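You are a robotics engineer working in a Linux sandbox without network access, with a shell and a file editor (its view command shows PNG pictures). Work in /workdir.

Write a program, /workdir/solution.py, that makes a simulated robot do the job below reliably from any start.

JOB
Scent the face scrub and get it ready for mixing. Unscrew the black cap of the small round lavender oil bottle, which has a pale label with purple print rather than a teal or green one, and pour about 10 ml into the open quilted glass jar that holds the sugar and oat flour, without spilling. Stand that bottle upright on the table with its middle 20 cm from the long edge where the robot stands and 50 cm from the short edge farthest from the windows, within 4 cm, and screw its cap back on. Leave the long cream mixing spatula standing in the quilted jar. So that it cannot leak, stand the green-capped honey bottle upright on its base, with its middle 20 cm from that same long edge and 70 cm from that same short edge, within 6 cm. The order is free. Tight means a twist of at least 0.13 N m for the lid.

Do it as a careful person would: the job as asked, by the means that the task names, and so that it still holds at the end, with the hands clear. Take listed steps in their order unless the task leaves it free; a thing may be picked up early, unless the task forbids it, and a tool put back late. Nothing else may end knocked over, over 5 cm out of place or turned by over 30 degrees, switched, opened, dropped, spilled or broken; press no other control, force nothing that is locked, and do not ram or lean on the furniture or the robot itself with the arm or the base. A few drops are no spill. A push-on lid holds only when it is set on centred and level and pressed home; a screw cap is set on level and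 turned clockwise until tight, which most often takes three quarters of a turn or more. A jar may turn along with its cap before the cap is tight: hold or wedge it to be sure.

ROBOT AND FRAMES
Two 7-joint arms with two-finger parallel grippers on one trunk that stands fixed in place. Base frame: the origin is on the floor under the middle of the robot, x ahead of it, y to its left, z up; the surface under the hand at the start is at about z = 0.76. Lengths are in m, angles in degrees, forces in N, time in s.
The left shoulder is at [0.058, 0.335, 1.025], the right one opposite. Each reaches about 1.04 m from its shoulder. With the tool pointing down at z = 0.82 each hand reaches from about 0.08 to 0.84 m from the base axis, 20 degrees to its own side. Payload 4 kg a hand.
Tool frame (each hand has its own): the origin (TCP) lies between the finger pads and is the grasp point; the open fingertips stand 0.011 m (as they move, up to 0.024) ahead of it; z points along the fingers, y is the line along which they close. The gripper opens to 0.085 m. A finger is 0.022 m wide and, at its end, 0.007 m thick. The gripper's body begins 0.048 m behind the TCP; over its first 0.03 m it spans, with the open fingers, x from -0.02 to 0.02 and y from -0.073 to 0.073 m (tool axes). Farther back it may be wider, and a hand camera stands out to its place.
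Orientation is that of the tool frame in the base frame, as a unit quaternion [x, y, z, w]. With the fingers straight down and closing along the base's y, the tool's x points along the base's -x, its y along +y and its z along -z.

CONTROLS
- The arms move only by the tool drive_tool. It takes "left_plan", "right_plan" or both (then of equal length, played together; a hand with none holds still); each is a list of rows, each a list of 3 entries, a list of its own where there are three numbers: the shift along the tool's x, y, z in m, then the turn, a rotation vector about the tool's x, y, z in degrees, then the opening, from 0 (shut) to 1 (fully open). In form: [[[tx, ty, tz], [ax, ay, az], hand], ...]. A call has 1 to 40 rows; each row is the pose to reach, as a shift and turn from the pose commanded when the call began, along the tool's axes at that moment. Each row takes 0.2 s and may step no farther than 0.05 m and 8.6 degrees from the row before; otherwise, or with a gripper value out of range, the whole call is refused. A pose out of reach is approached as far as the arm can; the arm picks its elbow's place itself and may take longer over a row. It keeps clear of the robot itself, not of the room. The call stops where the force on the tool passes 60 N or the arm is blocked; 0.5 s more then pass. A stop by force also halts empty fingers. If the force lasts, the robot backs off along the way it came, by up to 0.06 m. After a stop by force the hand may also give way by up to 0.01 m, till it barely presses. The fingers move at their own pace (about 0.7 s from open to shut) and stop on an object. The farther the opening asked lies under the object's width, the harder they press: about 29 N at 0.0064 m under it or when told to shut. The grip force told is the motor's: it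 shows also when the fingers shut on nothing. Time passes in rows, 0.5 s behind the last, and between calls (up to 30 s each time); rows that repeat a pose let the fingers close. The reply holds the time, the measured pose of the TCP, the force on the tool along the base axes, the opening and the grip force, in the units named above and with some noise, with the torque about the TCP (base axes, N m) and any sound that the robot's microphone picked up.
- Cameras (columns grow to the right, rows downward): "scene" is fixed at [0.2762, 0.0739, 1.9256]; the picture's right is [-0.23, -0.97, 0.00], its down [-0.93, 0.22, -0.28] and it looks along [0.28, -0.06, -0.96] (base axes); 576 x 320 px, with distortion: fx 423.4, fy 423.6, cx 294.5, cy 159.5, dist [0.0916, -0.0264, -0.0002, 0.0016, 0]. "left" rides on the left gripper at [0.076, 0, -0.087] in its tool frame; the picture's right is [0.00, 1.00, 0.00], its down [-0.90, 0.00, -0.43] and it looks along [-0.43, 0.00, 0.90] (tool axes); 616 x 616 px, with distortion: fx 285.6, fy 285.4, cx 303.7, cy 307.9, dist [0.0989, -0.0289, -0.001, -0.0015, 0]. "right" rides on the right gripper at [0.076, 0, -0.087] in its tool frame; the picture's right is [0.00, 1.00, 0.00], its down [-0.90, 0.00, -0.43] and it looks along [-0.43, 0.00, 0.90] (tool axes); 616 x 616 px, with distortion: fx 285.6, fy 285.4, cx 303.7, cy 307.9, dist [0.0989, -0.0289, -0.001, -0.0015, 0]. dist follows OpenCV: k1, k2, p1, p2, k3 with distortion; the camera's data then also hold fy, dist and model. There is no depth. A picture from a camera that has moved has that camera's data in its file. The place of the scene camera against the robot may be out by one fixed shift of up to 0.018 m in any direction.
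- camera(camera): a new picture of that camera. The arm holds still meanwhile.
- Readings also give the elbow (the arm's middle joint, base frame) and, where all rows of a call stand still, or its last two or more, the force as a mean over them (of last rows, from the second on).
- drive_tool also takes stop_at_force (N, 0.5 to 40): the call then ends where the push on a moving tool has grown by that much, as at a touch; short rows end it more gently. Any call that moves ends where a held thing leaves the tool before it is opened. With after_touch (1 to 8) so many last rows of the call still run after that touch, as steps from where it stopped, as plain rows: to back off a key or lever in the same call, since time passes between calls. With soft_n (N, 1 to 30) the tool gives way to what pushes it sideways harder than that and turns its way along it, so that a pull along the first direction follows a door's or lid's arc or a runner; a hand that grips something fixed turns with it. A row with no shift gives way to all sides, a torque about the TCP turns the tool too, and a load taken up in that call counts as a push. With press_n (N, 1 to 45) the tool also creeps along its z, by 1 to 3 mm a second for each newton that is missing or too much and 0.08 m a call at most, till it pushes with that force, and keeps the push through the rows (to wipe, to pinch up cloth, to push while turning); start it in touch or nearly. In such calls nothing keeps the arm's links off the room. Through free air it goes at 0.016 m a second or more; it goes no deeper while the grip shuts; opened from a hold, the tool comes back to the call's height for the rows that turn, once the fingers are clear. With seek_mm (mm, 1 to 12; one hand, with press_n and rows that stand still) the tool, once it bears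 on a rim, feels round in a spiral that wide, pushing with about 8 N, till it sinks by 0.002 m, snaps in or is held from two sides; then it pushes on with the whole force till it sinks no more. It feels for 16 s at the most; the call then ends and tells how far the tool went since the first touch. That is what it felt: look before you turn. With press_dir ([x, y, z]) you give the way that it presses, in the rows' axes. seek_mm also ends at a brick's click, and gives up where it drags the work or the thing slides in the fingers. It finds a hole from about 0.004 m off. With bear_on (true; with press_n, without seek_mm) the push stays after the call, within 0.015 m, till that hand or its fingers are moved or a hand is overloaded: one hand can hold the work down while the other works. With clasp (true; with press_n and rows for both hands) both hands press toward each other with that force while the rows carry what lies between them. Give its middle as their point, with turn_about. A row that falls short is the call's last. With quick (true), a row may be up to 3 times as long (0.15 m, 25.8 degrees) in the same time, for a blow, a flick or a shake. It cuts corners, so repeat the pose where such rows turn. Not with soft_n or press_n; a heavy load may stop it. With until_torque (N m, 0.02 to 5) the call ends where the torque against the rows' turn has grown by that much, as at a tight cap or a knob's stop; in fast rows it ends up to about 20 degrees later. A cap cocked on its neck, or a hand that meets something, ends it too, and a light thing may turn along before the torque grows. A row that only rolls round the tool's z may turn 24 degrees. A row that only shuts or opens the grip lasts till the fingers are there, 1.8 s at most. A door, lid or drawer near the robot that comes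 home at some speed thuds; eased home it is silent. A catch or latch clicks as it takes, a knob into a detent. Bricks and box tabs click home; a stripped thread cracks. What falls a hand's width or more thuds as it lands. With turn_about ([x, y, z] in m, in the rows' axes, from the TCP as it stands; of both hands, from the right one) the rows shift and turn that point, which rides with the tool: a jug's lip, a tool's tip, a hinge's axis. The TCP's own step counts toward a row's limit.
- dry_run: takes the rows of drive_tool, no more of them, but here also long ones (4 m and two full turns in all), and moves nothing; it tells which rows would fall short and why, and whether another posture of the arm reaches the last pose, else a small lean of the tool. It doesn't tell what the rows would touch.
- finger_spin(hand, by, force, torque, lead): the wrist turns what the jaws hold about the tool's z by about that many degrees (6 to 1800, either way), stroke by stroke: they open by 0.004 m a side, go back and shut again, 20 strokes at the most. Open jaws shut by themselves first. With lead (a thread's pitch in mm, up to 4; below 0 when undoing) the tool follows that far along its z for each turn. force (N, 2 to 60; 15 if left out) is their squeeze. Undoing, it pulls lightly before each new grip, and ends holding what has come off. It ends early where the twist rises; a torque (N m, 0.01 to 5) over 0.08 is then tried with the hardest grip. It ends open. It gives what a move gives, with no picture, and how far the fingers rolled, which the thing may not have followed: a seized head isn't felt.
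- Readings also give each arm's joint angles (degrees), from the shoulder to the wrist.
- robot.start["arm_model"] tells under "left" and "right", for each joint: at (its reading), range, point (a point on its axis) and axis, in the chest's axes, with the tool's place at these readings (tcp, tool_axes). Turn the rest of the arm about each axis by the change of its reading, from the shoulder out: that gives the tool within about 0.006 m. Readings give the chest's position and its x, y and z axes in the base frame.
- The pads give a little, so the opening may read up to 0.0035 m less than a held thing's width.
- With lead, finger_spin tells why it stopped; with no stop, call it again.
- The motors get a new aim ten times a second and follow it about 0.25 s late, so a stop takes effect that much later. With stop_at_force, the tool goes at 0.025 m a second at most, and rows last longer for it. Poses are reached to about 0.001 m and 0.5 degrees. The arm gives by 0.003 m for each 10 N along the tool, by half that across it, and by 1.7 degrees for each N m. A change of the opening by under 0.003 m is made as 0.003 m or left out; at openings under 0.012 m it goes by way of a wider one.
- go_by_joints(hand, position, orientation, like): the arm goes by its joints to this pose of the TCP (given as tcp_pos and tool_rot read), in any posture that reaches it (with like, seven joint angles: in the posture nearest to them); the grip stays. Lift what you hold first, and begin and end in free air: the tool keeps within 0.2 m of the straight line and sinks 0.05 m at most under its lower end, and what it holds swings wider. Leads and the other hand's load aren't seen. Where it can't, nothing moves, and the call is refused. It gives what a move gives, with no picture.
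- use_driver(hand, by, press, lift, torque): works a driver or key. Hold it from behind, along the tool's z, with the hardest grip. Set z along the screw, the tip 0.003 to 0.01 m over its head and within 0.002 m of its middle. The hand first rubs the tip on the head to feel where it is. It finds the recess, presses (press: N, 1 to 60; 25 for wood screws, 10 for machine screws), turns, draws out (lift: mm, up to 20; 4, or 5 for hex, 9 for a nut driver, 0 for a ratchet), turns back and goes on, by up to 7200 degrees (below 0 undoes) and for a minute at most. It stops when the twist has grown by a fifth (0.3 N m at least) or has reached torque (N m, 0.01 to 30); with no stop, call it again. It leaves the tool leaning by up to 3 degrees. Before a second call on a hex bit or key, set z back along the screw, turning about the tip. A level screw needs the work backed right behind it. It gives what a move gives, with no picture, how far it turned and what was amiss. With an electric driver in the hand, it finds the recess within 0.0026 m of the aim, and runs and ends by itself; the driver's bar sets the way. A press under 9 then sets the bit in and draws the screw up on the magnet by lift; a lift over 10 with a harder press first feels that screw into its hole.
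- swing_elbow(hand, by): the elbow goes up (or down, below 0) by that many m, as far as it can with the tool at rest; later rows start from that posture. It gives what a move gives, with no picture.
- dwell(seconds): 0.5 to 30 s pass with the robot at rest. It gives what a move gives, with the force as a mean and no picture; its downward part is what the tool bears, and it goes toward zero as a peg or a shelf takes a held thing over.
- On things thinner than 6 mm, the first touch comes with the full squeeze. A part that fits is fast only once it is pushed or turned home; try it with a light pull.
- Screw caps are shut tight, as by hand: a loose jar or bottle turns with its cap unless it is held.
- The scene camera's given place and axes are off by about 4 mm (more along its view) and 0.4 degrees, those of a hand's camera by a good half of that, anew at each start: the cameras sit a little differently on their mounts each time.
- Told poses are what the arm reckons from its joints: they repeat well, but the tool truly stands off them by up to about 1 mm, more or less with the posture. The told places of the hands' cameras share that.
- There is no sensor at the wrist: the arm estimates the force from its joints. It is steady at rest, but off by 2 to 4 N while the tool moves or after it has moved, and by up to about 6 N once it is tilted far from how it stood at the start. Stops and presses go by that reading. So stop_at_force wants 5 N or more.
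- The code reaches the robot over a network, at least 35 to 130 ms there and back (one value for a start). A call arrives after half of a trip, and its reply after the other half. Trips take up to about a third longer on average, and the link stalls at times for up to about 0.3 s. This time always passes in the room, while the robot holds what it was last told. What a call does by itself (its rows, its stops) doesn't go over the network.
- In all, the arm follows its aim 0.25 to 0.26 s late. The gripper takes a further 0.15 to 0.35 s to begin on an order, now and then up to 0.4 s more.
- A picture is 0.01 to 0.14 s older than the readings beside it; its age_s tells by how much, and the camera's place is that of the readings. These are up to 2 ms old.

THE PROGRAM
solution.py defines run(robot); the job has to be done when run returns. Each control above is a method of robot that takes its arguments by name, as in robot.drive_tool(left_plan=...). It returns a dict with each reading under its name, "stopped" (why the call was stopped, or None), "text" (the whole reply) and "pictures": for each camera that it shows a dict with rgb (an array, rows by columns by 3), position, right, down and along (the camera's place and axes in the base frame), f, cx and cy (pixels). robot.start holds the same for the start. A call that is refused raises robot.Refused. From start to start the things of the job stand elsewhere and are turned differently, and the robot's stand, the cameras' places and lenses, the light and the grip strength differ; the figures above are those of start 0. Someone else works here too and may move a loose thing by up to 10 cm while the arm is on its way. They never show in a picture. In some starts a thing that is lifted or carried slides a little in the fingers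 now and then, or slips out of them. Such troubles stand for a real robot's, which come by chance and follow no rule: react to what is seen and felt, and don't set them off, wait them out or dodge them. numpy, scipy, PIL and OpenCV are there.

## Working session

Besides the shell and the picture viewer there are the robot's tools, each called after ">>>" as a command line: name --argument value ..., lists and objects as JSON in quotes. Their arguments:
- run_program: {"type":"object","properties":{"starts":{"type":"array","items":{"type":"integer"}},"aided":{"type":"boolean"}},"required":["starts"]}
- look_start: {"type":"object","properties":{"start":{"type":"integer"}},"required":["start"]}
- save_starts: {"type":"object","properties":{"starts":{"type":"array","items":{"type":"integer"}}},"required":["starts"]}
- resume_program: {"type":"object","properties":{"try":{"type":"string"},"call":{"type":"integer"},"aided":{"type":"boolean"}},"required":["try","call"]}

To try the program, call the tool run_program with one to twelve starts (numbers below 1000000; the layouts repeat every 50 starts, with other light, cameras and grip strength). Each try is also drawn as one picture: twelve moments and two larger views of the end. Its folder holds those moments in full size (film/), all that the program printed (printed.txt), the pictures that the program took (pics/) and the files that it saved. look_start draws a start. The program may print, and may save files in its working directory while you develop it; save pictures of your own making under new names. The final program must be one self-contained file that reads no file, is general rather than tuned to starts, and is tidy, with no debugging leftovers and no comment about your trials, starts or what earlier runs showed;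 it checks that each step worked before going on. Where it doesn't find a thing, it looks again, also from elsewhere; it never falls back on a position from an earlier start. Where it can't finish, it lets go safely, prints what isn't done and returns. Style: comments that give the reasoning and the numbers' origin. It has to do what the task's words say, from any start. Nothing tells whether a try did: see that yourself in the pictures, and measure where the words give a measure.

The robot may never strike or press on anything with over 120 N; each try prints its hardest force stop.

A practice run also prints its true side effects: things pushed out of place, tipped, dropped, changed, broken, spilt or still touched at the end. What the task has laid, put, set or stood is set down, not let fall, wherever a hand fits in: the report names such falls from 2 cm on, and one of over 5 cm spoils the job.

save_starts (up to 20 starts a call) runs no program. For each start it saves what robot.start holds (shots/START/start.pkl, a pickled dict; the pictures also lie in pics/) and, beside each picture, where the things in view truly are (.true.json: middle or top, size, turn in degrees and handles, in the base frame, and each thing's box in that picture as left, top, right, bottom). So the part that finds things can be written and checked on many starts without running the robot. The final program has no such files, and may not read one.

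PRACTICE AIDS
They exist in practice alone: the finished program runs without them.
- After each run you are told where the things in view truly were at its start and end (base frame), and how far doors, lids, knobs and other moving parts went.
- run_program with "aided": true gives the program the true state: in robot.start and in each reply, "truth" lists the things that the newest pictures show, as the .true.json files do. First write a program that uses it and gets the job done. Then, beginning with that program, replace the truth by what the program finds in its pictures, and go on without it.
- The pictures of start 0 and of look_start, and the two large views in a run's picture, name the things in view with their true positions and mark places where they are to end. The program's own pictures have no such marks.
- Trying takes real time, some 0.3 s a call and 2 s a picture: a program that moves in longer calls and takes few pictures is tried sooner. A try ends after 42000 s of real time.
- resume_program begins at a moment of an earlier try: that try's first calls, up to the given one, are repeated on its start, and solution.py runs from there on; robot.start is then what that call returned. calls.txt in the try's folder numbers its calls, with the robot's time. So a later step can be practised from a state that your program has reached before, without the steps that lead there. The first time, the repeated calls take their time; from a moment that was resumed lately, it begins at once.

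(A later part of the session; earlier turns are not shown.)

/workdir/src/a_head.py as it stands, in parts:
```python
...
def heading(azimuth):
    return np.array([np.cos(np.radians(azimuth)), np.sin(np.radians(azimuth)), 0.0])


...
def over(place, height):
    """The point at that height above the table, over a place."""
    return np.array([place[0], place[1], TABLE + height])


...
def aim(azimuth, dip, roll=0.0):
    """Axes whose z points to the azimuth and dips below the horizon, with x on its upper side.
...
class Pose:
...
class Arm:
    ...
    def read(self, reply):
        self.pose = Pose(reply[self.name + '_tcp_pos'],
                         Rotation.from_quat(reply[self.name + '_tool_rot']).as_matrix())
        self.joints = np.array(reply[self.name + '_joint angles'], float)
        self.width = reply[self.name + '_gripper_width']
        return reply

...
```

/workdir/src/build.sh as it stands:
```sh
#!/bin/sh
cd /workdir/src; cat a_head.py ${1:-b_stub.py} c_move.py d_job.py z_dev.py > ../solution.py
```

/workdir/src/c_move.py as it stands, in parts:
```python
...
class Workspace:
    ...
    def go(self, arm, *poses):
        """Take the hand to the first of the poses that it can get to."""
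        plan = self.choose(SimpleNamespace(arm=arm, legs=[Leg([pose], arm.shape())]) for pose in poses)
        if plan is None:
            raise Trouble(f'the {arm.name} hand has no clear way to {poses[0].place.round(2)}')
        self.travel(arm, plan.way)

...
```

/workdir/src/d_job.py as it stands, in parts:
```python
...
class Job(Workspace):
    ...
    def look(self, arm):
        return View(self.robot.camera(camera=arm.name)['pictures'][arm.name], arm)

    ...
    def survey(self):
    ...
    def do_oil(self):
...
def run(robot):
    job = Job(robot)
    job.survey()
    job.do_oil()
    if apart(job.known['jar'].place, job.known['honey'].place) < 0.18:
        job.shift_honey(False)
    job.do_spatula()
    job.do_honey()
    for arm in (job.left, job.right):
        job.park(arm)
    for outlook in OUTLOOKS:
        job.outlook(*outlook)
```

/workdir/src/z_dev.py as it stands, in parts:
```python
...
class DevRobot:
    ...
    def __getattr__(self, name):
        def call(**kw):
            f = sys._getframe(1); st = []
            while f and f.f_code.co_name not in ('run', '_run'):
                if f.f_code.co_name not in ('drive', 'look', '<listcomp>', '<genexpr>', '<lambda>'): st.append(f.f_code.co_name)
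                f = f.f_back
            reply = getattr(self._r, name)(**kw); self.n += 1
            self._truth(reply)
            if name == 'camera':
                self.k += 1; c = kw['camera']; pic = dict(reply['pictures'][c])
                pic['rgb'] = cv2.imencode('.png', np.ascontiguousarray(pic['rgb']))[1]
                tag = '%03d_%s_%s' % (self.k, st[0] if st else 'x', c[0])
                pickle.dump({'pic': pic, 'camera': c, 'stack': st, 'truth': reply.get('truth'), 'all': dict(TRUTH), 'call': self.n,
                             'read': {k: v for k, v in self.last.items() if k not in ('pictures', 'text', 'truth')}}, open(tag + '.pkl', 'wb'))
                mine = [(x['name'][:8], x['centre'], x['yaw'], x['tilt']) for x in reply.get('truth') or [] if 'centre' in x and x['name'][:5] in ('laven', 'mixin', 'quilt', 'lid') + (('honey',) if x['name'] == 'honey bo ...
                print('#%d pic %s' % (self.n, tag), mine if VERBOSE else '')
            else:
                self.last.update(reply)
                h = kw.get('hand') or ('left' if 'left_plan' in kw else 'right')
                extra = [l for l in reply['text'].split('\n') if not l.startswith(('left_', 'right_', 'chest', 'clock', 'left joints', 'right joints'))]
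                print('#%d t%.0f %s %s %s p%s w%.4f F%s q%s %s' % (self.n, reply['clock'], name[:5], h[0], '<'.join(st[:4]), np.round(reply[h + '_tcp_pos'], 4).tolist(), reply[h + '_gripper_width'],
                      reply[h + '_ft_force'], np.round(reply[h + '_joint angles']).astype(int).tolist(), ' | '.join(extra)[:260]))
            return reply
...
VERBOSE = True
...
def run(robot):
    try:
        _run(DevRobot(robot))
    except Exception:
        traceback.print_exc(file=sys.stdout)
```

```bash
cd /workdir; for r in 018_start1 018_start3; do echo $r; grep -E ' pic |set_down|close_oil|seek|spin' runs/$r/printed.txt | sed -E "s/\('quilted[^)]*\),? ?//" | cut -c1-250 | sed -n '14,200p' | grep -v outlook; done; tail -n +88 runs/018_start1/calls.txt | head -6 | cut -c1-400
```

```text
018_start1
#38 pic 014_open_oil_r [('lavender', [0.52, 0.082, 0.908], -98.0, 1), ('mixing s', [0.58, -0.157, 0.762], 87.0, 0), ('honey bo', [0.766, 0.091, 0.788], -66.0, 90), ('lid', [0.52, 0.082, 0.992], -87.0, 1)]
#39 pic 015_open_oil_l [('lavender', [0.52, 0.082, 0.908], -98.0, 1), ('mixing s', [0.58, -0.157, 0.762], 87.0, 0), ('honey bo', [0.766, 0.091, 0.788], -66.0, 90), ('lid', [0.52, 0.082, 0.992], -87.0, 1)]
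#44 pic 016_inspect_oil_r [('lavender', [0.49, 0.005, 0.922], -78.0, 30), ('mixing s', [0.58, -0.157, 0.762], 87.0, 0), ('honey bo', [0.766, 0.091, 0.788], -66.0, 90), ('lid', [0.52, 0.361, 1.041], 83.0, 1)]
#47 pic 017_inspect_oil_r [('lavender', [0.49, 0.003, 0.921], -89.0, 19), ('mixing s', [0.58, -0.157, 0.762], 87.0, 0), ('honey bo', [0.766, 0.091, 0.788], -66.0, 90), ('lid', [0.52, 0.361, 1.041], 83.0, 1)]
#49 pic 018_pour_r [('lavender', [0.834, 0.097, 0.939], -139.0, 12), ('mixing s', [0.58, -0.157, 0.762], 87.0, 0), ('honey bo', [0.766, 0.091, 0.788], -66.0, 90), ('lid', [0.52, 0.361, 1.041], 83.0, 1)]
#51 pic 019_pour_r [('lavender', [0.906, 0.128, 0.923], -143.0, 44), ('mixing s', [0.58, -0.157, 0.762], 87.0, 0), ('honey bo', [0.766, 0.091, 0.788], -66.0, 90), ('lid', [0.52, 0.361, 1.041], 83.0, 1)]
#53 pic 020_pour_r [('lavender', [0.904, 0.128, 0.886], -144.0, 44), ('mixing s', [0.58, -0.157, 0.762], 87.0, 0), ('honey bo', [0.766, 0.091, 0.788], -66.0, 90), ('lid', [0.52, 0.361, 1.041], 83.0, 1)]
#56 pic 021_pour_r [('lavender', [0.908, 0.143, 0.881], -153.0, 83), ('mixing s', [0.58, -0.157, 0.762], 87.0, 0), ('honey bo', [0.766, 0.091, 0.788], -66.0, 90), ('lid', [0.52, 0.361, 1.041], 83.0, 1)]
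#58 pic 022_pour_r [('lavender', [0.832, 0.098, 0.94], -139.0, 12), ('mixing s', [0.58, -0.157, 0.762], 87.0, 0), ('honey bo', [0.766, 0.091, 0.788], -66.0, 90), ('lid', [0.52, 0.361, 1.041], 83.0, 1)]
#62 pic 023_inspect_oil_r [('lavender', [0.49, 0.004, 0.92], -78.0, 30), ('mixing s', [0.58, -0.157, 0.762], 87.0, 0), ('honey bo', [0.766, 0.091, 0.788], -66.0, 90), ('lid', [0.52, 0.361, 1.041], 83.0, 1)]
#65 pic 024_inspect_oil_r [('lavender', [0.49, 0.003, 0.921], -90.0, 19), ('mixing s', [0.58, -0.157, 0.762], 87.0, 0), ('honey bo', [0.766, 0.091, 0.788], -66.0, 90), ('lid', [0.52, 0.361, 1.041], 83.0, 1)]
#66 t137 drive r move<close_oil<do_oil p[0.5178, 0.0762, 0.901] w0.0305 F[-1.2, -2.7, -1.9] q[3, 66, -20, 117, 57, -75, 11] 
#67 t138 drive r move<settle<close_oil<do_oil p[0.5186, 0.0746, 0.901] w0.0305 F[-1.3, -2.4, -2.1] q[2, 66, -20, 117, 57, -75, 11] 
#68 t140 drive l move<close_oil<do_oil p[0.5197, 0.0806, 1.025] w0.0232 F[1.5, -0.8, 1.1] q[38, 31, 18, 70, -9, 81, -1] 
#69 pic 025_close_oil_r [('lavender', [0.518, 0.076, 0.908], -95.0, 0), ('mixing s', [0.58, -0.157, 0.762], 87.0, 0), ('honey bo', [0.766, 0.091, 0.788], -66.0, 90), ('lid', [0.52, 0.081, 0.997], 83.0, 1)]
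#70 pic 026_close_oil_l [('lavender', [0.518, 0.075, 0.908], -95.0, 0), ('mixing s', [0.58, -0.157, 0.762], 87.0, 0), ('honey bo', [0.766, 0.091, 0.788], -66.0, 90), ('lid', [0.52, 0.081, 0.997], 83.0, 1)]
#71 t142 drive l move<close_oil<do_oil p[0.5184, 0.0808, 0.9911] w0.0232 F[-0.1, -1.6, -0.1] q[38, 32, 17, 75, -9, 75, -1] 
#72 pic 027_close_oil_r [('lavender', [0.518, 0.076, 0.908], -95.0, 0), ('mixing s', [0.58, -0.157, 0.762], 87.0, 0), ('honey bo', [0.766, 0.091, 0.788], -66.0, 90), ('lid', [0.519, 0.082, 0.963], 84.0, 1)]
#73 t161 drive l close_oil<do_oil p[0.5178, 0.0743, 0.972] w0.0232 F[1.4, -1.5, 2.5] q[38, 33, 16, 76, -9, 72, -1] the left tool went since the first touch: [-0.0008, -0.0056, -0.0096] | stopped in row 3 (left hand): it sank and bears again, or is he
seek [-0.0011 -0.0064  0.001 ] stopped in row 3 (left hand): it sank and bears again, or is held from two sides; the commanded pose is now the measured one
#74 pic 028_close_oil_r [('lavender', [0.519, 0.075, 0.906], -95.0, 1), ('mixing s', [0.58, -0.157, 0.762], 87.0, 0), ('honey bo', [0.766, 0.091, 0.788], -66.0, 90), ('lid', [0.518, 0.075, 0.944], 83.0, 1)]
#75 t190 finge l close_oil<do_oil p[0.5179, 0.0733, 0.9684] w0.0352 F[0.8, -2.8, 1.7] q[28, 33, 0, 76, -1, 72, 28] fingers rolled: 264.0 | strokes: 4 | stopped: the twist at the wrist rose to the torque asked for
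spin 264.0 stopped: the twist at the wrist rose to the torque asked for
#76 pic 029_close_oil_r [('lavender', [0.519, 0.075, 0.905], -97.0, 1), ('mixing s', [0.58, -0.157, 0.762], 87.0, 0), ('honey bo', [0.766, 0.091, 0.788], -66.0, 90), ('lid', [0.518, 0.075, 0.94], 170.0, 1)]
#77 t191 drive l grip<close_oil<do_oil p[0.5179, 0.0734, 0.9684] w0.0473 F[0.8, -2.7, 1.7] q[28, 33, 0, 76, -1, 72, 28] 
#78 t193 drive l move<roll_to<close_oil<do_oil p[0.5172, 0.0734, 0.9683] w0.0473 F[1.6, -1.7, 1.3] q[33, 33, 8, 76, -6, 72, -5] 
#79 t194 drive l move<close_oil<do_oil p[0.5186, 0.0732, 0.9687] w0.0473 F[1.6, -1.0, 0.5] q[34, 33, 8, 76, -5, 72, -6] 
#80 t195 drive l grip<close_oil<do_oil p[0.5182, 0.0736, 0.9683] w0.0235 F[1.0, -0.6, 1.4] q[34, 33, 8, 76, -5, 72, -6] 
#81 t197 drive r grip<close_oil<do_oil p[0.5184, 0.0746, 0.8987] w0.0693 F[-1.1, -2.2, -0.9] q[2, 66, -20, 117, 57, -75, 12] 
#82 t198 drive r move<close_oil<do_oil p[0.4845, -0.0192, 0.8996] w0.0693 F[-0.3, -0.5, -2.0] q[-9, 66, -15, 126, 70, -80, 16] 
#83 pic 030_close_oil_r [('lavender', [0.518, 0.075, 0.905], -97.0, 1), ('mixing s', [0.58, -0.157, 0.762], 87.0, 0), ('honey bo', [0.766, 0.091, 0.788], -66.0, 90), ('lid', [0.518, 0.074, 0.94], 170.0, 1)]
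#84 t200 drive r move<close_oil<do_oil p[0.4846, -0.1398, 0.9591] w0.0693 F[-1.1, -0.9, -1.4] q[-24, 54, -8, 127, 89, -83, 1] 
#85 t200 drive l move<carry<stand_oil<close_oil p[0.5174, 0.0736, 0.9781] w0.0235 F[0.5, -3.6, -0.6] q[34, 32, 8, 75, -4, 73, -6] 
#86 pic 031_carry_l [('lavender', [0.518, 0.075, 0.915], -97.0, 1), ('mixing s', [0.58, -0.157, 0.762], 87.0, 0), ('honey bo', [0.766, 0.091, 0.788], -66.0, 90), ('lid', [0.518, 0.074, 0.95], 170.0, 1)]
#87 t202 drive l move<carry<stand_oil<close_oil p[0.5512, 0.2502, 0.9792] w0.0235 F[1.3, -1.5, -0.5] q[15, 29, 9, 81, -5, 71, 15] 
#88 pic 032_carry_l [('lavender', [0.551, 0.252, 0.916], -97.0, 1), ('mixing s', [0.58, -0.157, 0.762], 87.0, 0), ('honey bo', [0.766, 0.091, 0.788], -66.0, 90), ('lid', [0.551, 0.251, 0.951], 170.0, 1)]
#89 t204 drive l move<carry<stand_oil<close_oil p[0.5504, 0.2498, 0.8652] w0.0235 F[0.2, -1.6, 0.8] q[15, 36, 9, 92, -7, 52, 17] 
#90 pic 033_carry_l [('lavender', [0.551, 0.252, 0.803], -97.0, 1), ('mixing s', [0.58, -0.157, 0.762], 87.0, 0), ('honey bo', [0.766, 0.091, 0.788], -66.0, 90)]
#91 t206 drive l move<set_down<stand_oil<close_oil p[0.5507, 0.2501, 0.8629] w0.0235 F[0.9, -1.7, 0.5] q[15, 36, 9, 92, -7, 52, 17] stopped in row 5 (left hand): the force on the tool changed by as much as was asked; the commanded pose now lies on th
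#92 t207 drive l grip<set_down<stand_oil<close_oil p[0.5507, 0.2501, 0.8629] w0.0465 F[1.1, -1.7, 0.3] q[15, 36, 9, 92, -7, 52, 17] 
#93 t209 drive l move<set_down<stand_oil<close_oil p[0.5503, 0.2493, 0.928] w0.0465 F[1.4, -2.7, -0.2] q[15, 31, 10, 87, -6, 62, 16] 
#94 pic 034_close_oil_l [('lavender', [0.552, 0.253, 0.8], -97.0, 0), ('mixing s', [0.58, -0.157, 0.762], 87.0, 0), ('honey bo', [0.766, 0.091, 0.788], -66.0, 90)]
#98 pic 035_hover_over_l [('lavender', [0.552, 0.253, 0.8], -97.0, 0), ('mixing s', [0.58, -0.157, 0.762], 87.0, 0), ('honey bo', [0.766, 0.091, 0.788], -66.0, 90)]
#101 pic 036_take_l [('lavender', [0.552, 0.253, 0.8], -97.0, 0), ('mixing s', [0.58, -0.157, 0.762], 87.0, 0), ('honey bo', [0.766, 0.091, 0.788], -66.0, 90)]
#104 pic 037_carry_l [('lavender', [0.552, 0.253, 0.8], -97.0, 0), ('mixing s', [0.58, -0.157, 0.762], 87.0, 0), ('honey bo', [0.766, 0.091, 0.817], -66.0, 90)]
#106 pic 038_carry_l [('lavender', [0.552, 0.253, 0.8], -97.0, 0), ('mixing s', [0.58, -0.157, 0.762], 87.0, 0), ('honey bo', [0.766, 0.091, 0.816], -66.0, 90)]
#108 pic 039_carry_l [('lavender', [0.552, 0.253, 0.8], -97.0, 0), ('mixing s', [0.58, -0.157, 0.762], 87.0, 0), ('honey bo', [0.55, 0.051, 0.815], -175.0, 86)]
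#109 t237 drive l move<set_down<shift_honey p[0.55, 0.049, 0.7999] w0.0727 F[0.2, -1.7, -2.8] q[15, 49, -20, 84, 12, 45, 49] stopped in row 14 (left hand): the force on the tool changed by as much as was asked; the commanded pose now lies on the row'
#110 t238 drive l grip<set_down<shift_honey p[0.55, 0.0492, 0.8] w0.0853 F[-0.8, -1.5, -0.4] q[14, 48, -20, 85, 12, 44, 49] 
#111 t240 drive l move<set_down<shift_honey p[0.5491, 0.0588, 0.9097] w0.0853 F[0.5, -2.0, 0.1] q[12, 40, -23, 79, 9, 59, 51] 
#112 pic 040_shift_honey_l [('lavender', [0.552, 0.253, 0.8], -97.0, 0), ('mixing s', [0.58, -0.157, 0.762], 87.0, 0), ('honey bo', [0.551, 0.05, 0.788], -175.0, 90)]
#118 pic 041_hover_over_r [('lavender', [0.552, 0.253, 0.8], -97.0, 0), ('mixing s', [0.58, -0.157, 0.762], 87.0, 0), ('honey bo', [0.551, 0.05, 0.788], -175.0, 90)]
#123 pic 042_take_r [('lavender', [0.552, 0.253, 0.8], -97.0, 0), ('mixing s', [0.58, -0.157, 0.762], 87.0, 0), ('honey bo', [0.551, 0.05, 0.788], -175.0, 90)]
#126 pic 043_carry_r [('lavender', [0.552, 0.253, 0.8], -97.0, 0), ('mixing s', [0.58, -0.16, 0.889], 87.0, 1), ('honey bo', [0.551, 0.05, 0.788], -175.0, 90)]
#128 pic 044_carry_r [('lavender', [0.552, 0.253, 0.8], -97.0, 0), ('mixing s', [0.504, -0.136, 0.932], 146.0, 1), ('honey bo', [0.551, 0.05, 0.788], -175.0, 90)]
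#130 pic 045_carry_r [('lavender', [0.552, 0.253, 0.8], -97.0, 0), ('mixing s', [0.468, -0.137, 0.975], -154.0, 1), ('honey bo', [0.551, 0.05, 0.788], -175.0, 90)]
#132 pic 046_carry_r [('lavender', [0.552, 0.253, 0.8], -97.0, 0), ('mixing s', [0.642, -0.054, 0.981], 56.0, 91), ('honey bo', [0.551, 0.05, 0.788], -175.0, 90)]
#134 pic 047_carry_r [('lavender', [0.552, 0.253, 0.8], -97.0, 0), ('mixing s', [0.94, 0.092, 0.97], 48.0, 91), ('honey bo', [0.551, 0.05, 0.788], -175.0, 90)]
#135 t294 drive r move<set_down<do_spatula p[0.9192, 0.0809, 0.9392] w0.0132 F[-1.6, -1.5, 0.4] q[28, 67, 8, 55, 6, -18, -12] 
#136 t300 drive r move<set_down<do_spatula p[0.9195, 0.081, 0.9017] w0.0132 F[-1.5, -0.2, -0.6] q[28, 71, 7, 55, 6, -21, -12] stopped in row 26 (right hand): the force on the tool changed by as much as was asked; the commanded pose now lies on the ro
#137 t301 drive r grip<set_down<do_spatula p[0.9191, 0.0808, 0.9012] w0.0340 F[-1.2, -0.7, -1.0] q[28, 71, 7, 55, 6, -21, -12] 
#138 t304 drive r move<set_down<do_spatula p[0.8404, 0.0423, 0.9747] w0.0340 F[-0.9, -1.1, -1.8] q[29, 54, 7, 80, 6, -29, -10] 
#139 pic 048_do_spatula_r [('lavender', [0.552, 0.253, 0.8], -97.0, 0), ('mixing s', [0.944, 0.093, 0.855], -165.0, 88), ('honey bo', [0.551, 0.05, 0.788], -175.0, 90)]
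#143 pic 049_hover_over_r [('lavender', [0.552, 0.253, 0.8], -97.0, 0), ('mixing s', [0.944, 0.092, 0.854], -179.0, 89), ('honey bo', [0.551, 0.05, 0.788], -175.0, 90)]
#146 pic 050_take_r [('lavender', [0.552, 0.253, 0.8], -97.0, 0), ('mixing s', [0.944, 0.093, 0.855], -174.0, 88), ('honey bo', [0.551, 0.05, 0.788], -175.0, 90)]
#149 pic 051_carry_r [('lavender', [0.552, 0.253, 0.8], -97.0, 0), ('mixing s', [0.944, 0.093, 0.855], -174.0, 88), ('honey bo', [0.551, 0.051, 0.818], -175.0, 90)]
#151 pic 052_carry_r [('lavender', [0.552, 0.253, 0.8], -97.0, 0), ('mixing s', [0.944, 0.093, 0.855], -174.0, 88), ('honey bo', [0.55, 0.051, 0.818], -175.0, 90)]
#153 pic 053_carry_r [('lavender', [0.552, 0.253, 0.8], -97.0, 0), ('mixing s', [0.944, 0.093, 0.855], -174.0, 88), ('honey bo', [0.551, 0.049, 0.817], 3.0, 90)]
#155 pic 054_carry_r [('lavender', [0.552, 0.253, 0.8], -97.0, 0), ('mixing s', [0.944, 0.093, 0.855], -174.0, 88), ('honey bo', [0.55, 0.05, 0.849], 3.0, 60)]
#157 pic 055_carry_r [('lavender', [0.552, 0.253, 0.8], -97.0, 0), ('mixing s', [0.944, 0.093, 0.855], -174.0, 88), ('honey bo', [0.55, 0.05, 0.87], 3.0, 30)]
#159 pic 056_carry_r [('lavender', [0.552, 0.253, 0.8], -97.0, 0), ('mixing s', [0.944, 0.093, 0.855], -174.0, 88), ('honey bo', [0.549, 0.05, 0.869], 3.0, 0)]
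#160 t339 drive r move<set_down<shift_honey<do_honey p[0.5495, 0.0458, 0.8496] w0.0732 F[-0.5, -1.9, -1.6] q[-26, 90, -75, 90, 15, 28, 84] stopped in row 13 (right hand): the force on the tool changed by as much as was asked; the commanded pose now l
#161 t341 drive r grip<set_down<shift_honey<do_honey p[0.5506, 0.0454, 0.8498] w0.0853 F[-0.6, -2.1, 0.6] q[-26, 90, -75, 90, 15, 28, 84] 
#162 t343 drive r move<set_down<shift_honey<do_honey p[0.5547, -0.0209, 0.913] w0.0853 F[-0.5, -1.1, -1.7] q[-34, 84, -79, 92, 12, 36, 82] 
#163 pic 057_shift_honey_r [('lavender', [0.552, 0.253, 0.8], -97.0, 0), ('mixing s', [0.944, 0.093, 0.855], -174.0, 88), ('honey bo', [0.549, 0.051, 0.849], 3.0, 0)]
018_start3
#42 pic 014_open_oil_r [('lavender', [0.52, 0.081, 0.925], -98.0, 0), ('mixing s', [0.482, -0.22, 0.762], 73.0, 0), ('honey bo', [0.716, 0.041, 0.788], -66.0, 90), ('lid', [0.519, 0.08, 1.008], -87.0, 0)]
#43 pic 015_open_oil_l [('lavender', [0.52, 0.081, 0.925], -98.0, 0), ('mixing s', [0.482, -0.22, 0.762], 73.0, 0), ('honey bo', [0.716, 0.041, 0.788], -66.0, 90), ('lid', [0.519, 0.08, 1.008], -87.0, 0)]
#48 pic 016_inspect_oil_r [('lavender', [0.491, 0.017, 0.933], -81.0, 30), ('mixing s', [0.482, -0.22, 0.762], 73.0, 0), ('honey bo', [0.716, 0.041, 0.788], -66.0, 90), ('lid', [0.519, 0.359, 1.057], 83.0, 0)]
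#51 pic 017_inspect_oil_r [('lavender', [0.493, 0.014, 0.935], -92.0, 20), ('mixing s', [0.482, -0.22, 0.762], 73.0, 0), ('honey bo', [0.716, 0.041, 0.788], -66.0, 90), ('lid', [0.519, 0.359, 1.057], 83.0, 0)]
#53 pic 018_pour_r [('lavender', [0.821, -0.032, 0.956], -150.0, 12), ('mixing s', [0.482, -0.22, 0.762], 73.0, 0), ('honey bo', [0.716, 0.041, 0.788], -66.0, 90), ('lid', [0.519, 0.36, 1.057], 83.0, 0)]
#55 pic 019_pour_r [('lavender', [0.9, -0.025, 0.932], -153.0, 44), ('mixing s', [0.482, -0.22, 0.762], 73.0, 0), ('honey bo', [0.716, 0.041, 0.788], -66.0, 90), ('lid', [0.519, 0.359, 1.057], 83.0, 0)]
#57 pic 020_pour_r [('lavender', [0.9, -0.025, 0.898], -153.0, 44), ('mixing s', [0.482, -0.22, 0.762], 73.0, 0), ('honey bo', [0.716, 0.041, 0.788], -66.0, 90), ('lid', [0.519, 0.359, 1.057], 83.0, 0)]
#60 pic 021_pour_r [('lavender', [0.904, -0.016, 0.881], -161.0, 83), ('mixing s', [0.482, -0.22, 0.762], 73.0, 0), ('honey bo', [0.716, 0.041, 0.788], -66.0, 90), ('lid', [0.519, 0.359, 1.057], 83.0, 0)]
#62 pic 022_pour_r [('lavender', [0.822, -0.034, 0.955], -150.0, 12), ('mixing s', [0.482, -0.22, 0.762], 73.0, 0), ('honey bo', [0.716, 0.041, 0.788], -66.0, 90), ('lid', [0.519, 0.359, 1.057], 83.0, 0)]
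#66 pic 023_inspect_oil_r [('lavender', [0.492, 0.017, 0.932], -81.0, 29), ('mixing s', [0.482, -0.22, 0.762], 73.0, 0), ('honey bo', [0.716, 0.041, 0.788], -66.0, 90), ('lid', [0.519, 0.36, 1.057], 83.0, 0)]
#69 pic 024_inspect_oil_r [('lavender', [0.493, 0.014, 0.936], -92.0, 20), ('mixing s', [0.482, -0.22, 0.762], 73.0, 0), ('honey bo', [0.716, 0.041, 0.788], -66.0, 90), ('lid', [0.519, 0.36, 1.057], 83.0, 0)]
#70 t144 drive r move<close_oil<do_oil p[0.5184, 0.0761, 0.9007] w0.0307 F[0.3, 0.8, -0.8] q[2, 67, -22, 117, 57, -74, 12] 
#71 t146 drive l move<close_oil<do_oil p[0.5186, 0.0799, 1.0278] w0.0232 F[-1.4, 0.4, 0.0] q[34, 30, 10, 70, -6, 80, -4] 
#72 pic 025_close_oil_r [('lavender', [0.52, 0.082, 0.924], -98.0, 0), ('mixing s', [0.482, -0.22, 0.762], 73.0, 0), ('honey bo', [0.716, 0.041, 0.788], -66.0, 90), ('lid', [0.518, 0.08, 1.016], 82.0, 0)]
#73 pic 026_close_oil_l [('lavender', [0.52, 0.082, 0.924], -98.0, 0), ('mixing s', [0.482, -0.22, 0.762], 73.0, 0), ('honey bo', [0.716, 0.041, 0.788], -66.0, 90), ('lid', [0.518, 0.08, 1.015], 82.0, 0)]
#74 t148 drive l move<close_oil<do_oil p[0.5187, 0.0808, 0.991] w0.0232 F[-1.4, -2.1, 0.7] q[35, 32, 12, 74, -6, 75, -3] 
#75 pic 027_close_oil_r [('lavender', [0.52, 0.082, 0.924], -98.0, 0), ('mixing s', [0.482, -0.22, 0.762], 73.0, 0), ('honey bo', [0.716, 0.041, 0.788], -66.0, 90), ('lid', [0.519, 0.081, 0.979], 82.0, 0)]
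#76 t158 drive l close_oil<do_oil p[0.5218, 0.0834, 0.9726] w0.0232 F[-1.9, -2.4, 2.9] q[33, 32, 11, 76, -8, 72, -2] the left tool went since the first touch: [0.003, 0.0028, -0.0107] | stopped in row 3 (left hand): it sank and bears again, or is hel
seek [0.0025 0.0032 0.0016] stopped in row 3 (left hand): it sank and bears again, or is held from two sides; the commanded pose is now the measured one
#77 pic 028_close_oil_r [('lavender', [0.521, 0.082, 0.923], -97.0, 1), ('mixing s', [0.482, -0.22, 0.762], 73.0, 0), ('honey bo', [0.716, 0.041, 0.788], -66.0, 90), ('lid', [0.522, 0.083, 0.96], 82.0, 2)]
#78 t186 finge l close_oil<do_oil p[0.5214, 0.0827, 0.9682] w0.0351 F[-1.0, -0.6, 0.4] q[25, 33, -3, 76, 1, 71, 28] fingers rolled: 265.0 | strokes: 4 | stopped: the twist at the wrist rose to the torque asked for
spin 265.0 stopped: the twist at the wrist rose to the torque asked for
#79 pic 029_close_oil_r [('lavender', [0.521, 0.082, 0.922], -97.0, 1), ('mixing s', [0.482, -0.22, 0.762], 73.0, 0), ('honey bo', [0.716, 0.041, 0.788], -66.0, 90), ('lid', [0.521, 0.083, 0.956], 172.0, 1)]
#80 t188 drive l grip<close_oil<do_oil p[0.5214, 0.0828, 0.9682] w0.0473 F[-1.0, -0.6, 0.5] q[25, 33, -3, 76, 1, 71, 28] 
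#81 t190 drive l move<roll_to<close_oil<do_oil p[0.5216, 0.0831, 0.9682] w0.0473 F[-0.9, -2.1, 0.4] q[30, 32, 5, 77, -4, 71, -5] 
#82 t190 drive l move<close_oil<do_oil p[0.5215, 0.0829, 0.9684] w0.0473 F[-0.2, -1.1, 0.4] q[31, 32, 5, 77, -3, 71, -5] 
#83 t192 drive l grip<close_oil<do_oil p[0.5214, 0.0826, 0.9687] w0.0235 F[-0.5, -1.6, 0.3] q[31, 32, 5, 77, -3, 71, -5] 
#84 t194 drive r grip<close_oil<do_oil p[0.5186, 0.0758, 0.8982] w0.0696 F[-0.5, 0.4, -1.1] q[2, 66, -22, 117, 57, -73, 12] 
#85 t195 drive r move<close_oil<do_oil p[0.4841, -0.0188, 0.8999] w0.0696 F[1.0, 0.7, 0.4] q[-10, 66, -17, 127, 69, -78, 16] 
#86 pic 030_close_oil_r [('lavender', [0.521, 0.082, 0.921], -97.0, 1), ('mixing s', [0.482, -0.22, 0.762], 73.0, 0), ('honey bo', [0.716, 0.041, 0.788], -66.0, 90), ('lid', [0.521, 0.083, 0.956], 172.0, 1)]
#87 t197 drive r move<close_oil<do_oil p[0.4845, -0.1383, 0.9593] w0.0696 F[0.1, 0.3, -0.8] q[-24, 54, -9, 127, 89, -82, 0] 
#88 t198 drive l move<carry<stand_oil<close_oil p[0.5211, 0.0828, 0.977] w0.0235 F[-0.1, -2.0, -2.0] q[31, 32, 5, 76, -3, 72, -5] 
#89 pic 031_carry_l [('lavender', [0.521, 0.082, 0.931], -97.0, 1), ('mixing s', [0.482, -0.22, 0.762], 73.0, 0), ('honey bo', [0.716, 0.041, 0.788], -66.0, 90), ('lid', [0.521, 0.083, 0.965], 172.0, 1)]
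#90 t200 drive l move<carry<stand_oil<close_oil p[0.4999, 0.2, 0.9788] w0.0235 F[-0.9, -1.9, 0.5] q[20, 24, 6, 89, -3, 68, 6] 
#91 pic 032_carry_l [('lavender', [0.499, 0.2, 0.931], -97.0, 1), ('mixing s', [0.482, -0.22, 0.762], 73.0, 0), ('honey bo', [0.716, 0.041, 0.788], -66.0, 90), ('lid', [0.5, 0.2, 0.966], 172.0, 1)]
#92 t202 drive l move<carry<stand_oil<close_oil p[0.5014, 0.1999, 0.866] w0.0235 F[-1.0, -0.8, 0.0] q[20, 32, 5, 100, -3, 49, 7] 
#93 pic 033_carry_l [('lavender', [0.501, 0.199, 0.819], -97.0, 1), ('mixing s', [0.482, -0.22, 0.762], 73.0, 0), ('honey bo', [0.716, 0.041, 0.788], -66.0, 90), ('lid', [0.501, 0.2, 0.853], 172.0, 1)]
#94 t205 drive l move<set_down<stand_oil<close_oil p[0.4999, 0.1998, 0.8473] w0.0235 F[-1.1, -0.5, 0.2] q[20, 33, 5, 101, -4, 46, 7] stopped in row 13 (left hand): the force on the tool changed by as much as was asked; the commanded pose now lies on 
#95 t206 drive l grip<set_down<stand_oil<close_oil p[0.4999, 0.1998, 0.8472] w0.0464 F[-0.8, -0.7, -0.1] q[20, 33, 5, 101, -4, 46, 7] 
#96 t208 drive l move<set_down<stand_oil<close_oil p[0.5006, 0.2002, 0.9126] w0.0464 F[-0.8, -1.2, -0.9] q[20, 28, 5, 95, -3, 57, 7] 
#97 pic 034_close_oil_l [('lavender', [0.5, 0.199, 0.8], -97.0, 0), ('mixing s', [0.482, -0.22, 0.762], 73.0, 0), ('honey bo', [0.716, 0.041, 0.788], -66.0, 90)]
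#103 pic 035_hover_over_r [('lavender', [0.5, 0.199, 0.8], -97.0, 0), ('mixing s', [0.482, -0.22, 0.762], 73.0, 0), ('honey bo', [0.716, 0.041, 0.788], -66.0, 90)]
#108 pic 036_take_r [('lavender', [0.5, 0.199, 0.8], -97.0, 0), ('mixing s', [0.482, -0.22, 0.762], 73.0, 0), ('honey bo', [0.716, 0.041, 0.788], -66.0, 90)]
#111 pic 037_carry_r [('lavender', [0.5, 0.199, 0.8], -97.0, 0), ('mixing s', [0.482, -0.22, 0.89], 73.0, 0), ('honey bo', [0.716, 0.041, 0.788], -66.0, 90)]
#113 pic 038_carry_r [('lavender', [0.5, 0.199, 0.8], -97.0, 0), ('mixing s', [0.465, -0.189, 0.931], 135.0, 0), ('honey bo', [0.716, 0.041, 0.788], -66.0, 90)]
#115 pic 039_carry_r [('lavender', [0.5, 0.199, 0.8], -97.0, 0), ('mixing s', [0.487, -0.197, 0.975], -162.0, 1), ('honey bo', [0.716, 0.041, 0.788], -66.0, 90)]
#117 pic 040_carry_r [('lavender', [0.5, 0.199, 0.8], -97.0, 0), ('mixing s', [0.673, -0.138, 0.978], 146.0, 90), ('honey bo', [0.716, 0.041, 0.788], -66.0, 90)]
#119 pic 041_carry_r [('lavender', [0.5, 0.199, 0.8], -97.0, 0), ('mixing s', [0.92, -0.058, 0.968], 94.0, 90), ('honey bo', [0.716, 0.041, 0.788], -66.0, 90)]
#120 t260 drive r move<set_down<do_spatula p[0.8962, -0.0654, 0.94] w0.0133 F[1.6, 0.9, 1.0] q[20, 58, 4, 77, 3, -31, -6] 
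#121 t266 drive r move<set_down<do_spatula p[0.8957, -0.0652, 0.9054] w0.0133 F[1.0, 1.1, 2.6] q[20, 62, 5, 77, 2, -35, -6] stopped in row 23 (right hand): the force on the tool changed by as much as was asked; the commanded pose now lies on the row'
#122 t267 drive r grip<set_down<do_spatula p[0.8954, -0.0653, 0.9046] w0.0339 F[0.8, 0.4, 1.2] q[20, 62, 5, 77, 2, -34, -6] 
#123 t269 drive r move<set_down<do_spatula p[0.8124, -0.0921, 0.9777] w0.0339 F[0.5, 0.8, 0.5] q[20, 47, 4, 98, 3, -39, -5] 
#124 pic 042_do_spatula_r [('lavender', [0.5, 0.199, 0.8], -97.0, 0), ('mixing s', [0.918, -0.057, 0.856], 37.0, 90), ('honey bo', [0.716, 0.041, 0.788], -66.0, 90)]
#128 pic 043_hover_over_r [('lavender', [0.5, 0.199, 0.8], -97.0, 0), ('mixing s', [0.918, -0.057, 0.856], -32.0, 90), ('honey bo', [0.716, 0.041, 0.788], -66.0, 90)]
#131 pic 044_take_r [('lavender', [0.5, 0.199, 0.8], -97.0, 0), ('mixing s', [0.919, -0.057, 0.856], 129.0, 90), ('honey bo', [0.716, 0.041, 0.788], -66.0, 90)]
#134 pic 045_carry_r [('lavender', [0.5, 0.199, 0.8], -97.0, 0), ('mixing s', [0.918, -0.057, 0.856], 22.0, 90), ('honey bo', [0.715, 0.041, 0.817], -66.0, 90)]
#136 pic 046_carry_r [('lavender', [0.5, 0.199, 0.8], -97.0, 0), ('mixing s', [0.918, -0.057, 0.856], 16.0, 90), ('honey bo', [0.716, 0.041, 0.818], -66.0, 90)]
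#138 pic 047_carry_r [('lavender', [0.5, 0.199, 0.8], -97.0, 0), ('mixing s', [0.917, -0.057, 0.856], 14.0, 91), ('honey bo', [0.501, -0.002, 0.818], 3.0, 90)]
#139 t297 drive r move<set_down<shift_honey<do_honey p[0.5002, -0.0006, 0.793] w0.0719 F[0.0, -0.5, -1.3] q[7, 56, -47, 87, 42, 50, 28] stopped in row 18 (right hand): the force on the tool changed by as much as was asked; the commanded pose now lies
#140 t298 drive r grip<set_down<shift_honey<do_honey p[0.5003, -0.0005, 0.7932] w0.0853 F[-0.2, -0.1, 1.0] q[7, 56, -47, 87, 42, 50, 28] 
#141 t300 drive r move<set_down<shift_honey<do_honey p[0.5001, -0.0095, 0.903] w0.0853 F[0.3, 0.0, 0.7] q[4, 47, -53, 82, 34, 63, 32] 
#142 pic 048_shift_honey_r [('lavender', [0.5, 0.199, 0.8], -97.0, 0), ('mixing s', [0.917, -0.057, 0.856], 10.0, 91), ('honey bo', [0.5, 0.0, 0.788], 3.0, 90)]
#146 pic 049_hover_over_r [('lavender', [0.5, 0.199, 0.8], -97.0, 0), ('mixing s', [0.917, -0.057, 0.856], 9.0, 91), ('honey bo', [0.5, 0.0, 0.788], 3.0, 90)]
#149 pic 050_take_r [('lavender', [0.5, 0.199, 0.8], -97.0, 0), ('mixing s', [0.917, -0.057, 0.856], 9.0, 91), ('honey bo', [0.5, 0.0, 0.788], 3.0, 90)]
#152 pic 051_carry_r [('lavender', [0.5, 0.199, 0.8], -97.0, 0), ('mixing s', [0.917, -0.057, 0.856], 9.0, 91), ('honey bo', [0.499, -0.001, 0.817], 3.0, 90)]
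#154 pic 052_carry_r [('lavender', [0.5, 0.199, 0.8], -97.0, 0), ('mixing s', [0.917, -0.057, 0.856], 9.0, 91), ('honey bo', [0.5, 0.0, 0.817], 3.0, 90)]
#156 pic 053_carry_r [('lavender', [0.5, 0.199, 0.8], -97.0, 0), ('mixing s', [0.917, -0.057, 0.856], 9.0, 91), ('honey bo', [0.5, -0.001, 0.818], 2.0, 90)]
#158 pic 054_carry_r [('lavender', [0.5, 0.199, 0.8], -97.0, 0), ('mixing s', [0.917, -0.057, 0.856], 9.0, 91), ('honey bo', [0.5, -0.001, 0.848], 2.0, 60)]
#160 pic 055_carry_r [('lavender', [0.5, 0.199, 0.8], -97.0, 0), ('mixing s', [0.917, -0.057, 0.856], 9.0, 91), ('honey bo', [0.5, 0.0, 0.87], 2.0, 30)]
#162 pic 056_carry_r [('lavender', [0.5, 0.199, 0.8], -97.0, 0), ('mixing s', [0.917, -0.057, 0.856], 9.0, 91), ('honey bo', [0.501, 0.0, 0.868], 2.0, 0)]
#163 t329 drive r move<set_down<shift_honey<do_honey p[0.5001, -0.0043, 0.8497] w0.0725 F[-0.7, 0.5, -2.7] q[-36, 100, -87, 103, 51, 31, 55] stopped in row 12 (right hand): the force on the tool changed by as much as was asked; the commanded pose now
#164 t330 drive r grip<set_down<shift_honey<do_honey p[0.4991, -0.005, 0.8501] w0.0847 F[0.0, 0.2, 0.2] q[-36, 100, -87, 103, 51, 31, 55] 
#165 t332 drive r move<set_down<shift_honey<do_honey p[0.5034, -0.0709, 0.9138] w0.0847 F[0.0, -0.3, -0.9] q[-44, 96, -93, 103, 43, 41, 57] 
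#166 pic 057_shift_honey_r [('lavender', [0.5, 0.199, 0.8], -97.0, 0), ('mixing s', [0.917, -0.057, 0.856], 9.0, 91), ('honey bo', [0.499, 0.001, 0.849], 2.0, 0)]
88 202.6 s camera
89 204.2 s drive_tool
90 204.3 s camera
91 205.9 s drive_tool
92 207.1 s drive_tool
93 208.7 s drive_tool
```

```bash
cd /workdir; sed -E "s/\('quilted[^)]*\),? ?//; s/\('mixing[^)]*\),? ?//; s/\('honey[^)]*\),? ?//" runs/018_start1/printed.txt | cut -c1-230 | sed -n '12,42p'
```

```text
#12 t28 drive r move<travel<open_oil<do_oil p[0.4836, -0.2181, 0.9805] w0.0705 F[-1.3, -1.5, -0.7] q[-30, 51, -1, 122, 100, -91, -8] 
#13 t32 drive l move<travel<hover_over<open_oil p[0.7667, 0.3637, 0.9089] w0.0473 F[1.2, -1.4, 0.6] q[11, 54, 36, 54, -33, 66, 17] 
#14 pic 005_hover_over_l [('lavender', [0.785, 0.365, 0.8], -80.0, 0), ]
#15 t33 drive l move<hover_over<open_oil<do_oil p[0.7653, 0.3652, 0.9089] w0.0473 F[1.7, -0.8, 0.0] q[11, 54, 36, 55, -33, 66, 17] 
#16 t36 drive l move<take<open_oil<do_oil p[0.7815, 0.3654, 0.8453] w0.0473 F[1.8, -1.0, -0.7] q[10, 60, 34, 54, -34, 61, 17] 
#17 pic 006_take_l [('lavender', [0.785, 0.365, 0.8], -80.0, 0), ]
#18 t38 drive l grip<take<open_oil<do_oil p[0.7814, 0.3652, 0.8452] w0.0235 F[2.6, -1.1, 0.2] q[10, 60, 34, 54, -34, 61, 17] 
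#19 t40 drive l move<carry<open_oil<do_oil p[0.7809, 0.3639, 0.978] w0.0232 F[1.8, -2.1, -1.6] q[8, 54, 37, 40, -32, 78, 12] 
#20 pic 007_carry_l [('lavender', [0.784, 0.366, 0.914], -76.0, 2), ('lid', [0.785, 0.365, 0.948], -76.0, 2)]
#21 t44 drive l move<carry<open_oil<do_oil p[0.5181, 0.0808, 0.9769] w0.0232 F[0.5, -1.5, 1.5] q[55, 26, 37, 93, -18, 54, 6] 
#22 pic 008_carry_l [('lavender', [0.522, 0.082, 0.914], -98.0, 2), ('lid', [0.522, 0.081, 0.948], -98.0, 2)]
#23 t44 drive l move<carry<open_oil<do_oil p[0.5169, 0.0806, 0.9709] w0.0232 F[0.7, -1.6, 0.3] q[55, 26, 37, 94, -19, 52, 7] 
#24 pic 009_carry_l [('lavender', [0.521, 0.081, 0.908], -98.0, 2), ('lid', [0.521, 0.08, 0.942], -98.0, 2)]
#25 t47 drive r move<open_oil<do_oil p[0.4842, -0.0198, 0.9015] w0.0705 F[-0.8, -1.0, -1.5] q[-8, 66, -14, 126, 70, -82, 15] 
#26 pic 010_open_oil_r [('lavender', [0.521, 0.082, 0.908], -98.0, 2), ('lid', [0.521, 0.081, 0.942], -98.0, 2)]
#27 t49 drive r move<open_oil<do_oil p[0.5192, 0.0754, 0.9013] w0.0705 F[-2.7, -3.4, -1.4] q[3, 66, -20, 117, 57, -76, 11] 
#28 t51 drive r grip<open_oil<do_oil p[0.5188, 0.0753, 0.9015] w0.0307 F[-1.2, -3.6, -2.0] q[3, 66, -20, 117, 57, -76, 11] 
#29 t53 drive l grip<open_oil<do_oil p[0.5167, 0.0809, 0.971] w0.0473 F[0.7, -1.4, 1.3] q[55, 25, 37, 95, -18, 51, 7] 
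#30 t54 drive l move<open_oil<do_oil p[0.5206, 0.08, 1.011] w0.0473 F[1.5, -1.8, 0.5] q[45, 32, 29, 72, -15, 79, 3] 
#31 pic 011_open_oil_r [('lavender', [0.52, 0.082, 0.908], -98.0, 1), ('lid', [0.52, 0.081, 0.942], -98.0, 1)]
#32 pic 012_open_oil_l [('lavender', [0.521, 0.082, 0.908], -98.0, 1), ('lid', [0.52, 0.081, 0.942], -98.0, 1)]
#33 t55 drive l move<open_oil<do_oil p[0.5194, 0.0799, 0.9706] w0.0473 F[0.0, -0.9, 0.3] q[44, 34, 28, 76, -16, 74, 4] 
#34 t57 drive l grip<open_oil<do_oil p[0.5196, 0.0804, 0.971] w0.0232 F[2.8, 0.2, 0.3] q[44, 34, 28, 76, -16, 74, 4] 
#35 pic 013_open_oil_r [('lavender', [0.521, 0.082, 0.907], -98.0, 2), ('lid', [0.52, 0.081, 0.942], -98.0, 2)]
#36 t93 finge l open_oil<do_oil p[0.5189, 0.0807, 0.9786] w0.0232 F[1.8, -2.5, -0.3] q[60, 42, 62, 77, -36, 82, -170] fingers rolled: -371.0 | strokes: 4 | stopped: it has come off its thread and is still held
#37 t94 drive l move<open_oil<do_oil p[0.5194, 0.0818, 1.0194] w0.0232 F[0.9, -0.8, -0.3] q[60, 40, 63, 72, -35, 88, -172] 
#38 pic 014_open_oil_r [('lavender', [0.52, 0.082, 0.908], -98.0, 1), ('lid', [0.52, 0.082, 0.992], -87.0, 1)]
#39 pic 015_open_oil_l [('lavender', [0.52, 0.082, 0.908], -98.0, 1), ('lid', [0.52, 0.082, 0.992], -87.0, 1)]
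#40 t100 drive l move<roll_to<open_oil<do_oil p[0.5194, 0.0814, 1.0195] w0.0232 F[1.3, -2.9, 1.2] q[38, 31, 18, 71, -9, 80, -2] 
#41 t102 drive l move<open_oil<do_oil p[0.519, 0.3604, 1.0691] w0.0232 F[0.9, -1.9, -0.2] q[12, 21, 24, 77, -8, 83, 32] 
#42 t104 drive r move<inspect_oil<do_oil p[0.4897, 0.0005, 0.916] w0.0305 F[0.5, -0.8, -1.4] q[1, 40, -12, 113, 97, -50, -33] 
```

```bash
cd /workdir/src; python - <<'E'
s=open('d_job.py').read()
s=s.replace('''    job.survey()
    job.do_oil()
''','''    job.survey()
    oil = job.known['oil'].place
    for az in (0, -30):
        job.go(job.left, Pose(over(oil - heading(az) * 0.20, 0.15), aim(az, 22)), Pose(over(oil - heading(az) * 0.18, 0.17), aim(az, 35)))
        job.look(job.left)
    job.do_oil()
''')
open('d_job.py','w').write(s)
s=open('z_dev.py').read()
s=s.replace("mine if VERBOSE else '')","' '.join('%s%s y%d t%d' % (m[0][:3], m[1], m[2], m[3]) for m in mine).replace(', ', ','))")
s=s.replace('''        traceback.print_exc(file=sys.stdout)''','''        traceback.print_exc(file=sys.stdout)
    print((' ' * 99 + '\\n') * 0 + '.' * 1500)''')
open('z_dev.py','w').write(s)
E
./build.sh; cd ..; python dev/fake.py 4 5 6 7 8 9 10 11
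```

```text
4 t24 joints2 cpu0.1 None Trouble('the left hand has no clear way to [0.53 0.32 0.91]') go:474<run:987<<module>:53
5 t282 joints4 cpu2.1 [(14, 0), ('right', 0, 8, 0), ('left', 0.0, 0, -8, 55, 0.0), ('right', 0.0, 0, 20, 55, 0.0)] ok 
6 t20 joints1 cpu0.2 None Trouble('the left hand has no clear way to [0.53 0.32 0.91]') go:474<run:987<<module>:53
7 t15 joints0 cpu0.1 None Trouble('the left hand has no clear way to [0.49 0.26 0.91]') go:474<run:987<<module>:53
8 t287 joints4 cpu2.2 [(14, 0), ('right', 0, 15, 0), ('left', 0.0, 0, -8, 55, 0.0), ('right', 0.0, 0, 20, 55, 0.0)] ok 
9 t15 joints0 cpu0.1 None Trouble('the left hand has no clear way to [0.53 0.32 0.91]') go:474<run:987<<module>:53
10 t284 joints5 cpu2.2 [(0, 0), ('right', 0, 15, 40), ('right', 0.0, 0, -8, 55, 0.0), ('right', 0.0, 0, 20, 55, 0.0)] ok 
11 t279 joints4 cpu2.4 [(0, 0), ('right', 12, 15, 0), ('right', 0.0, 0, -8, 55, 0.0), ('right', 0.0, 0, 20, 55, 0.0)] ok 
```

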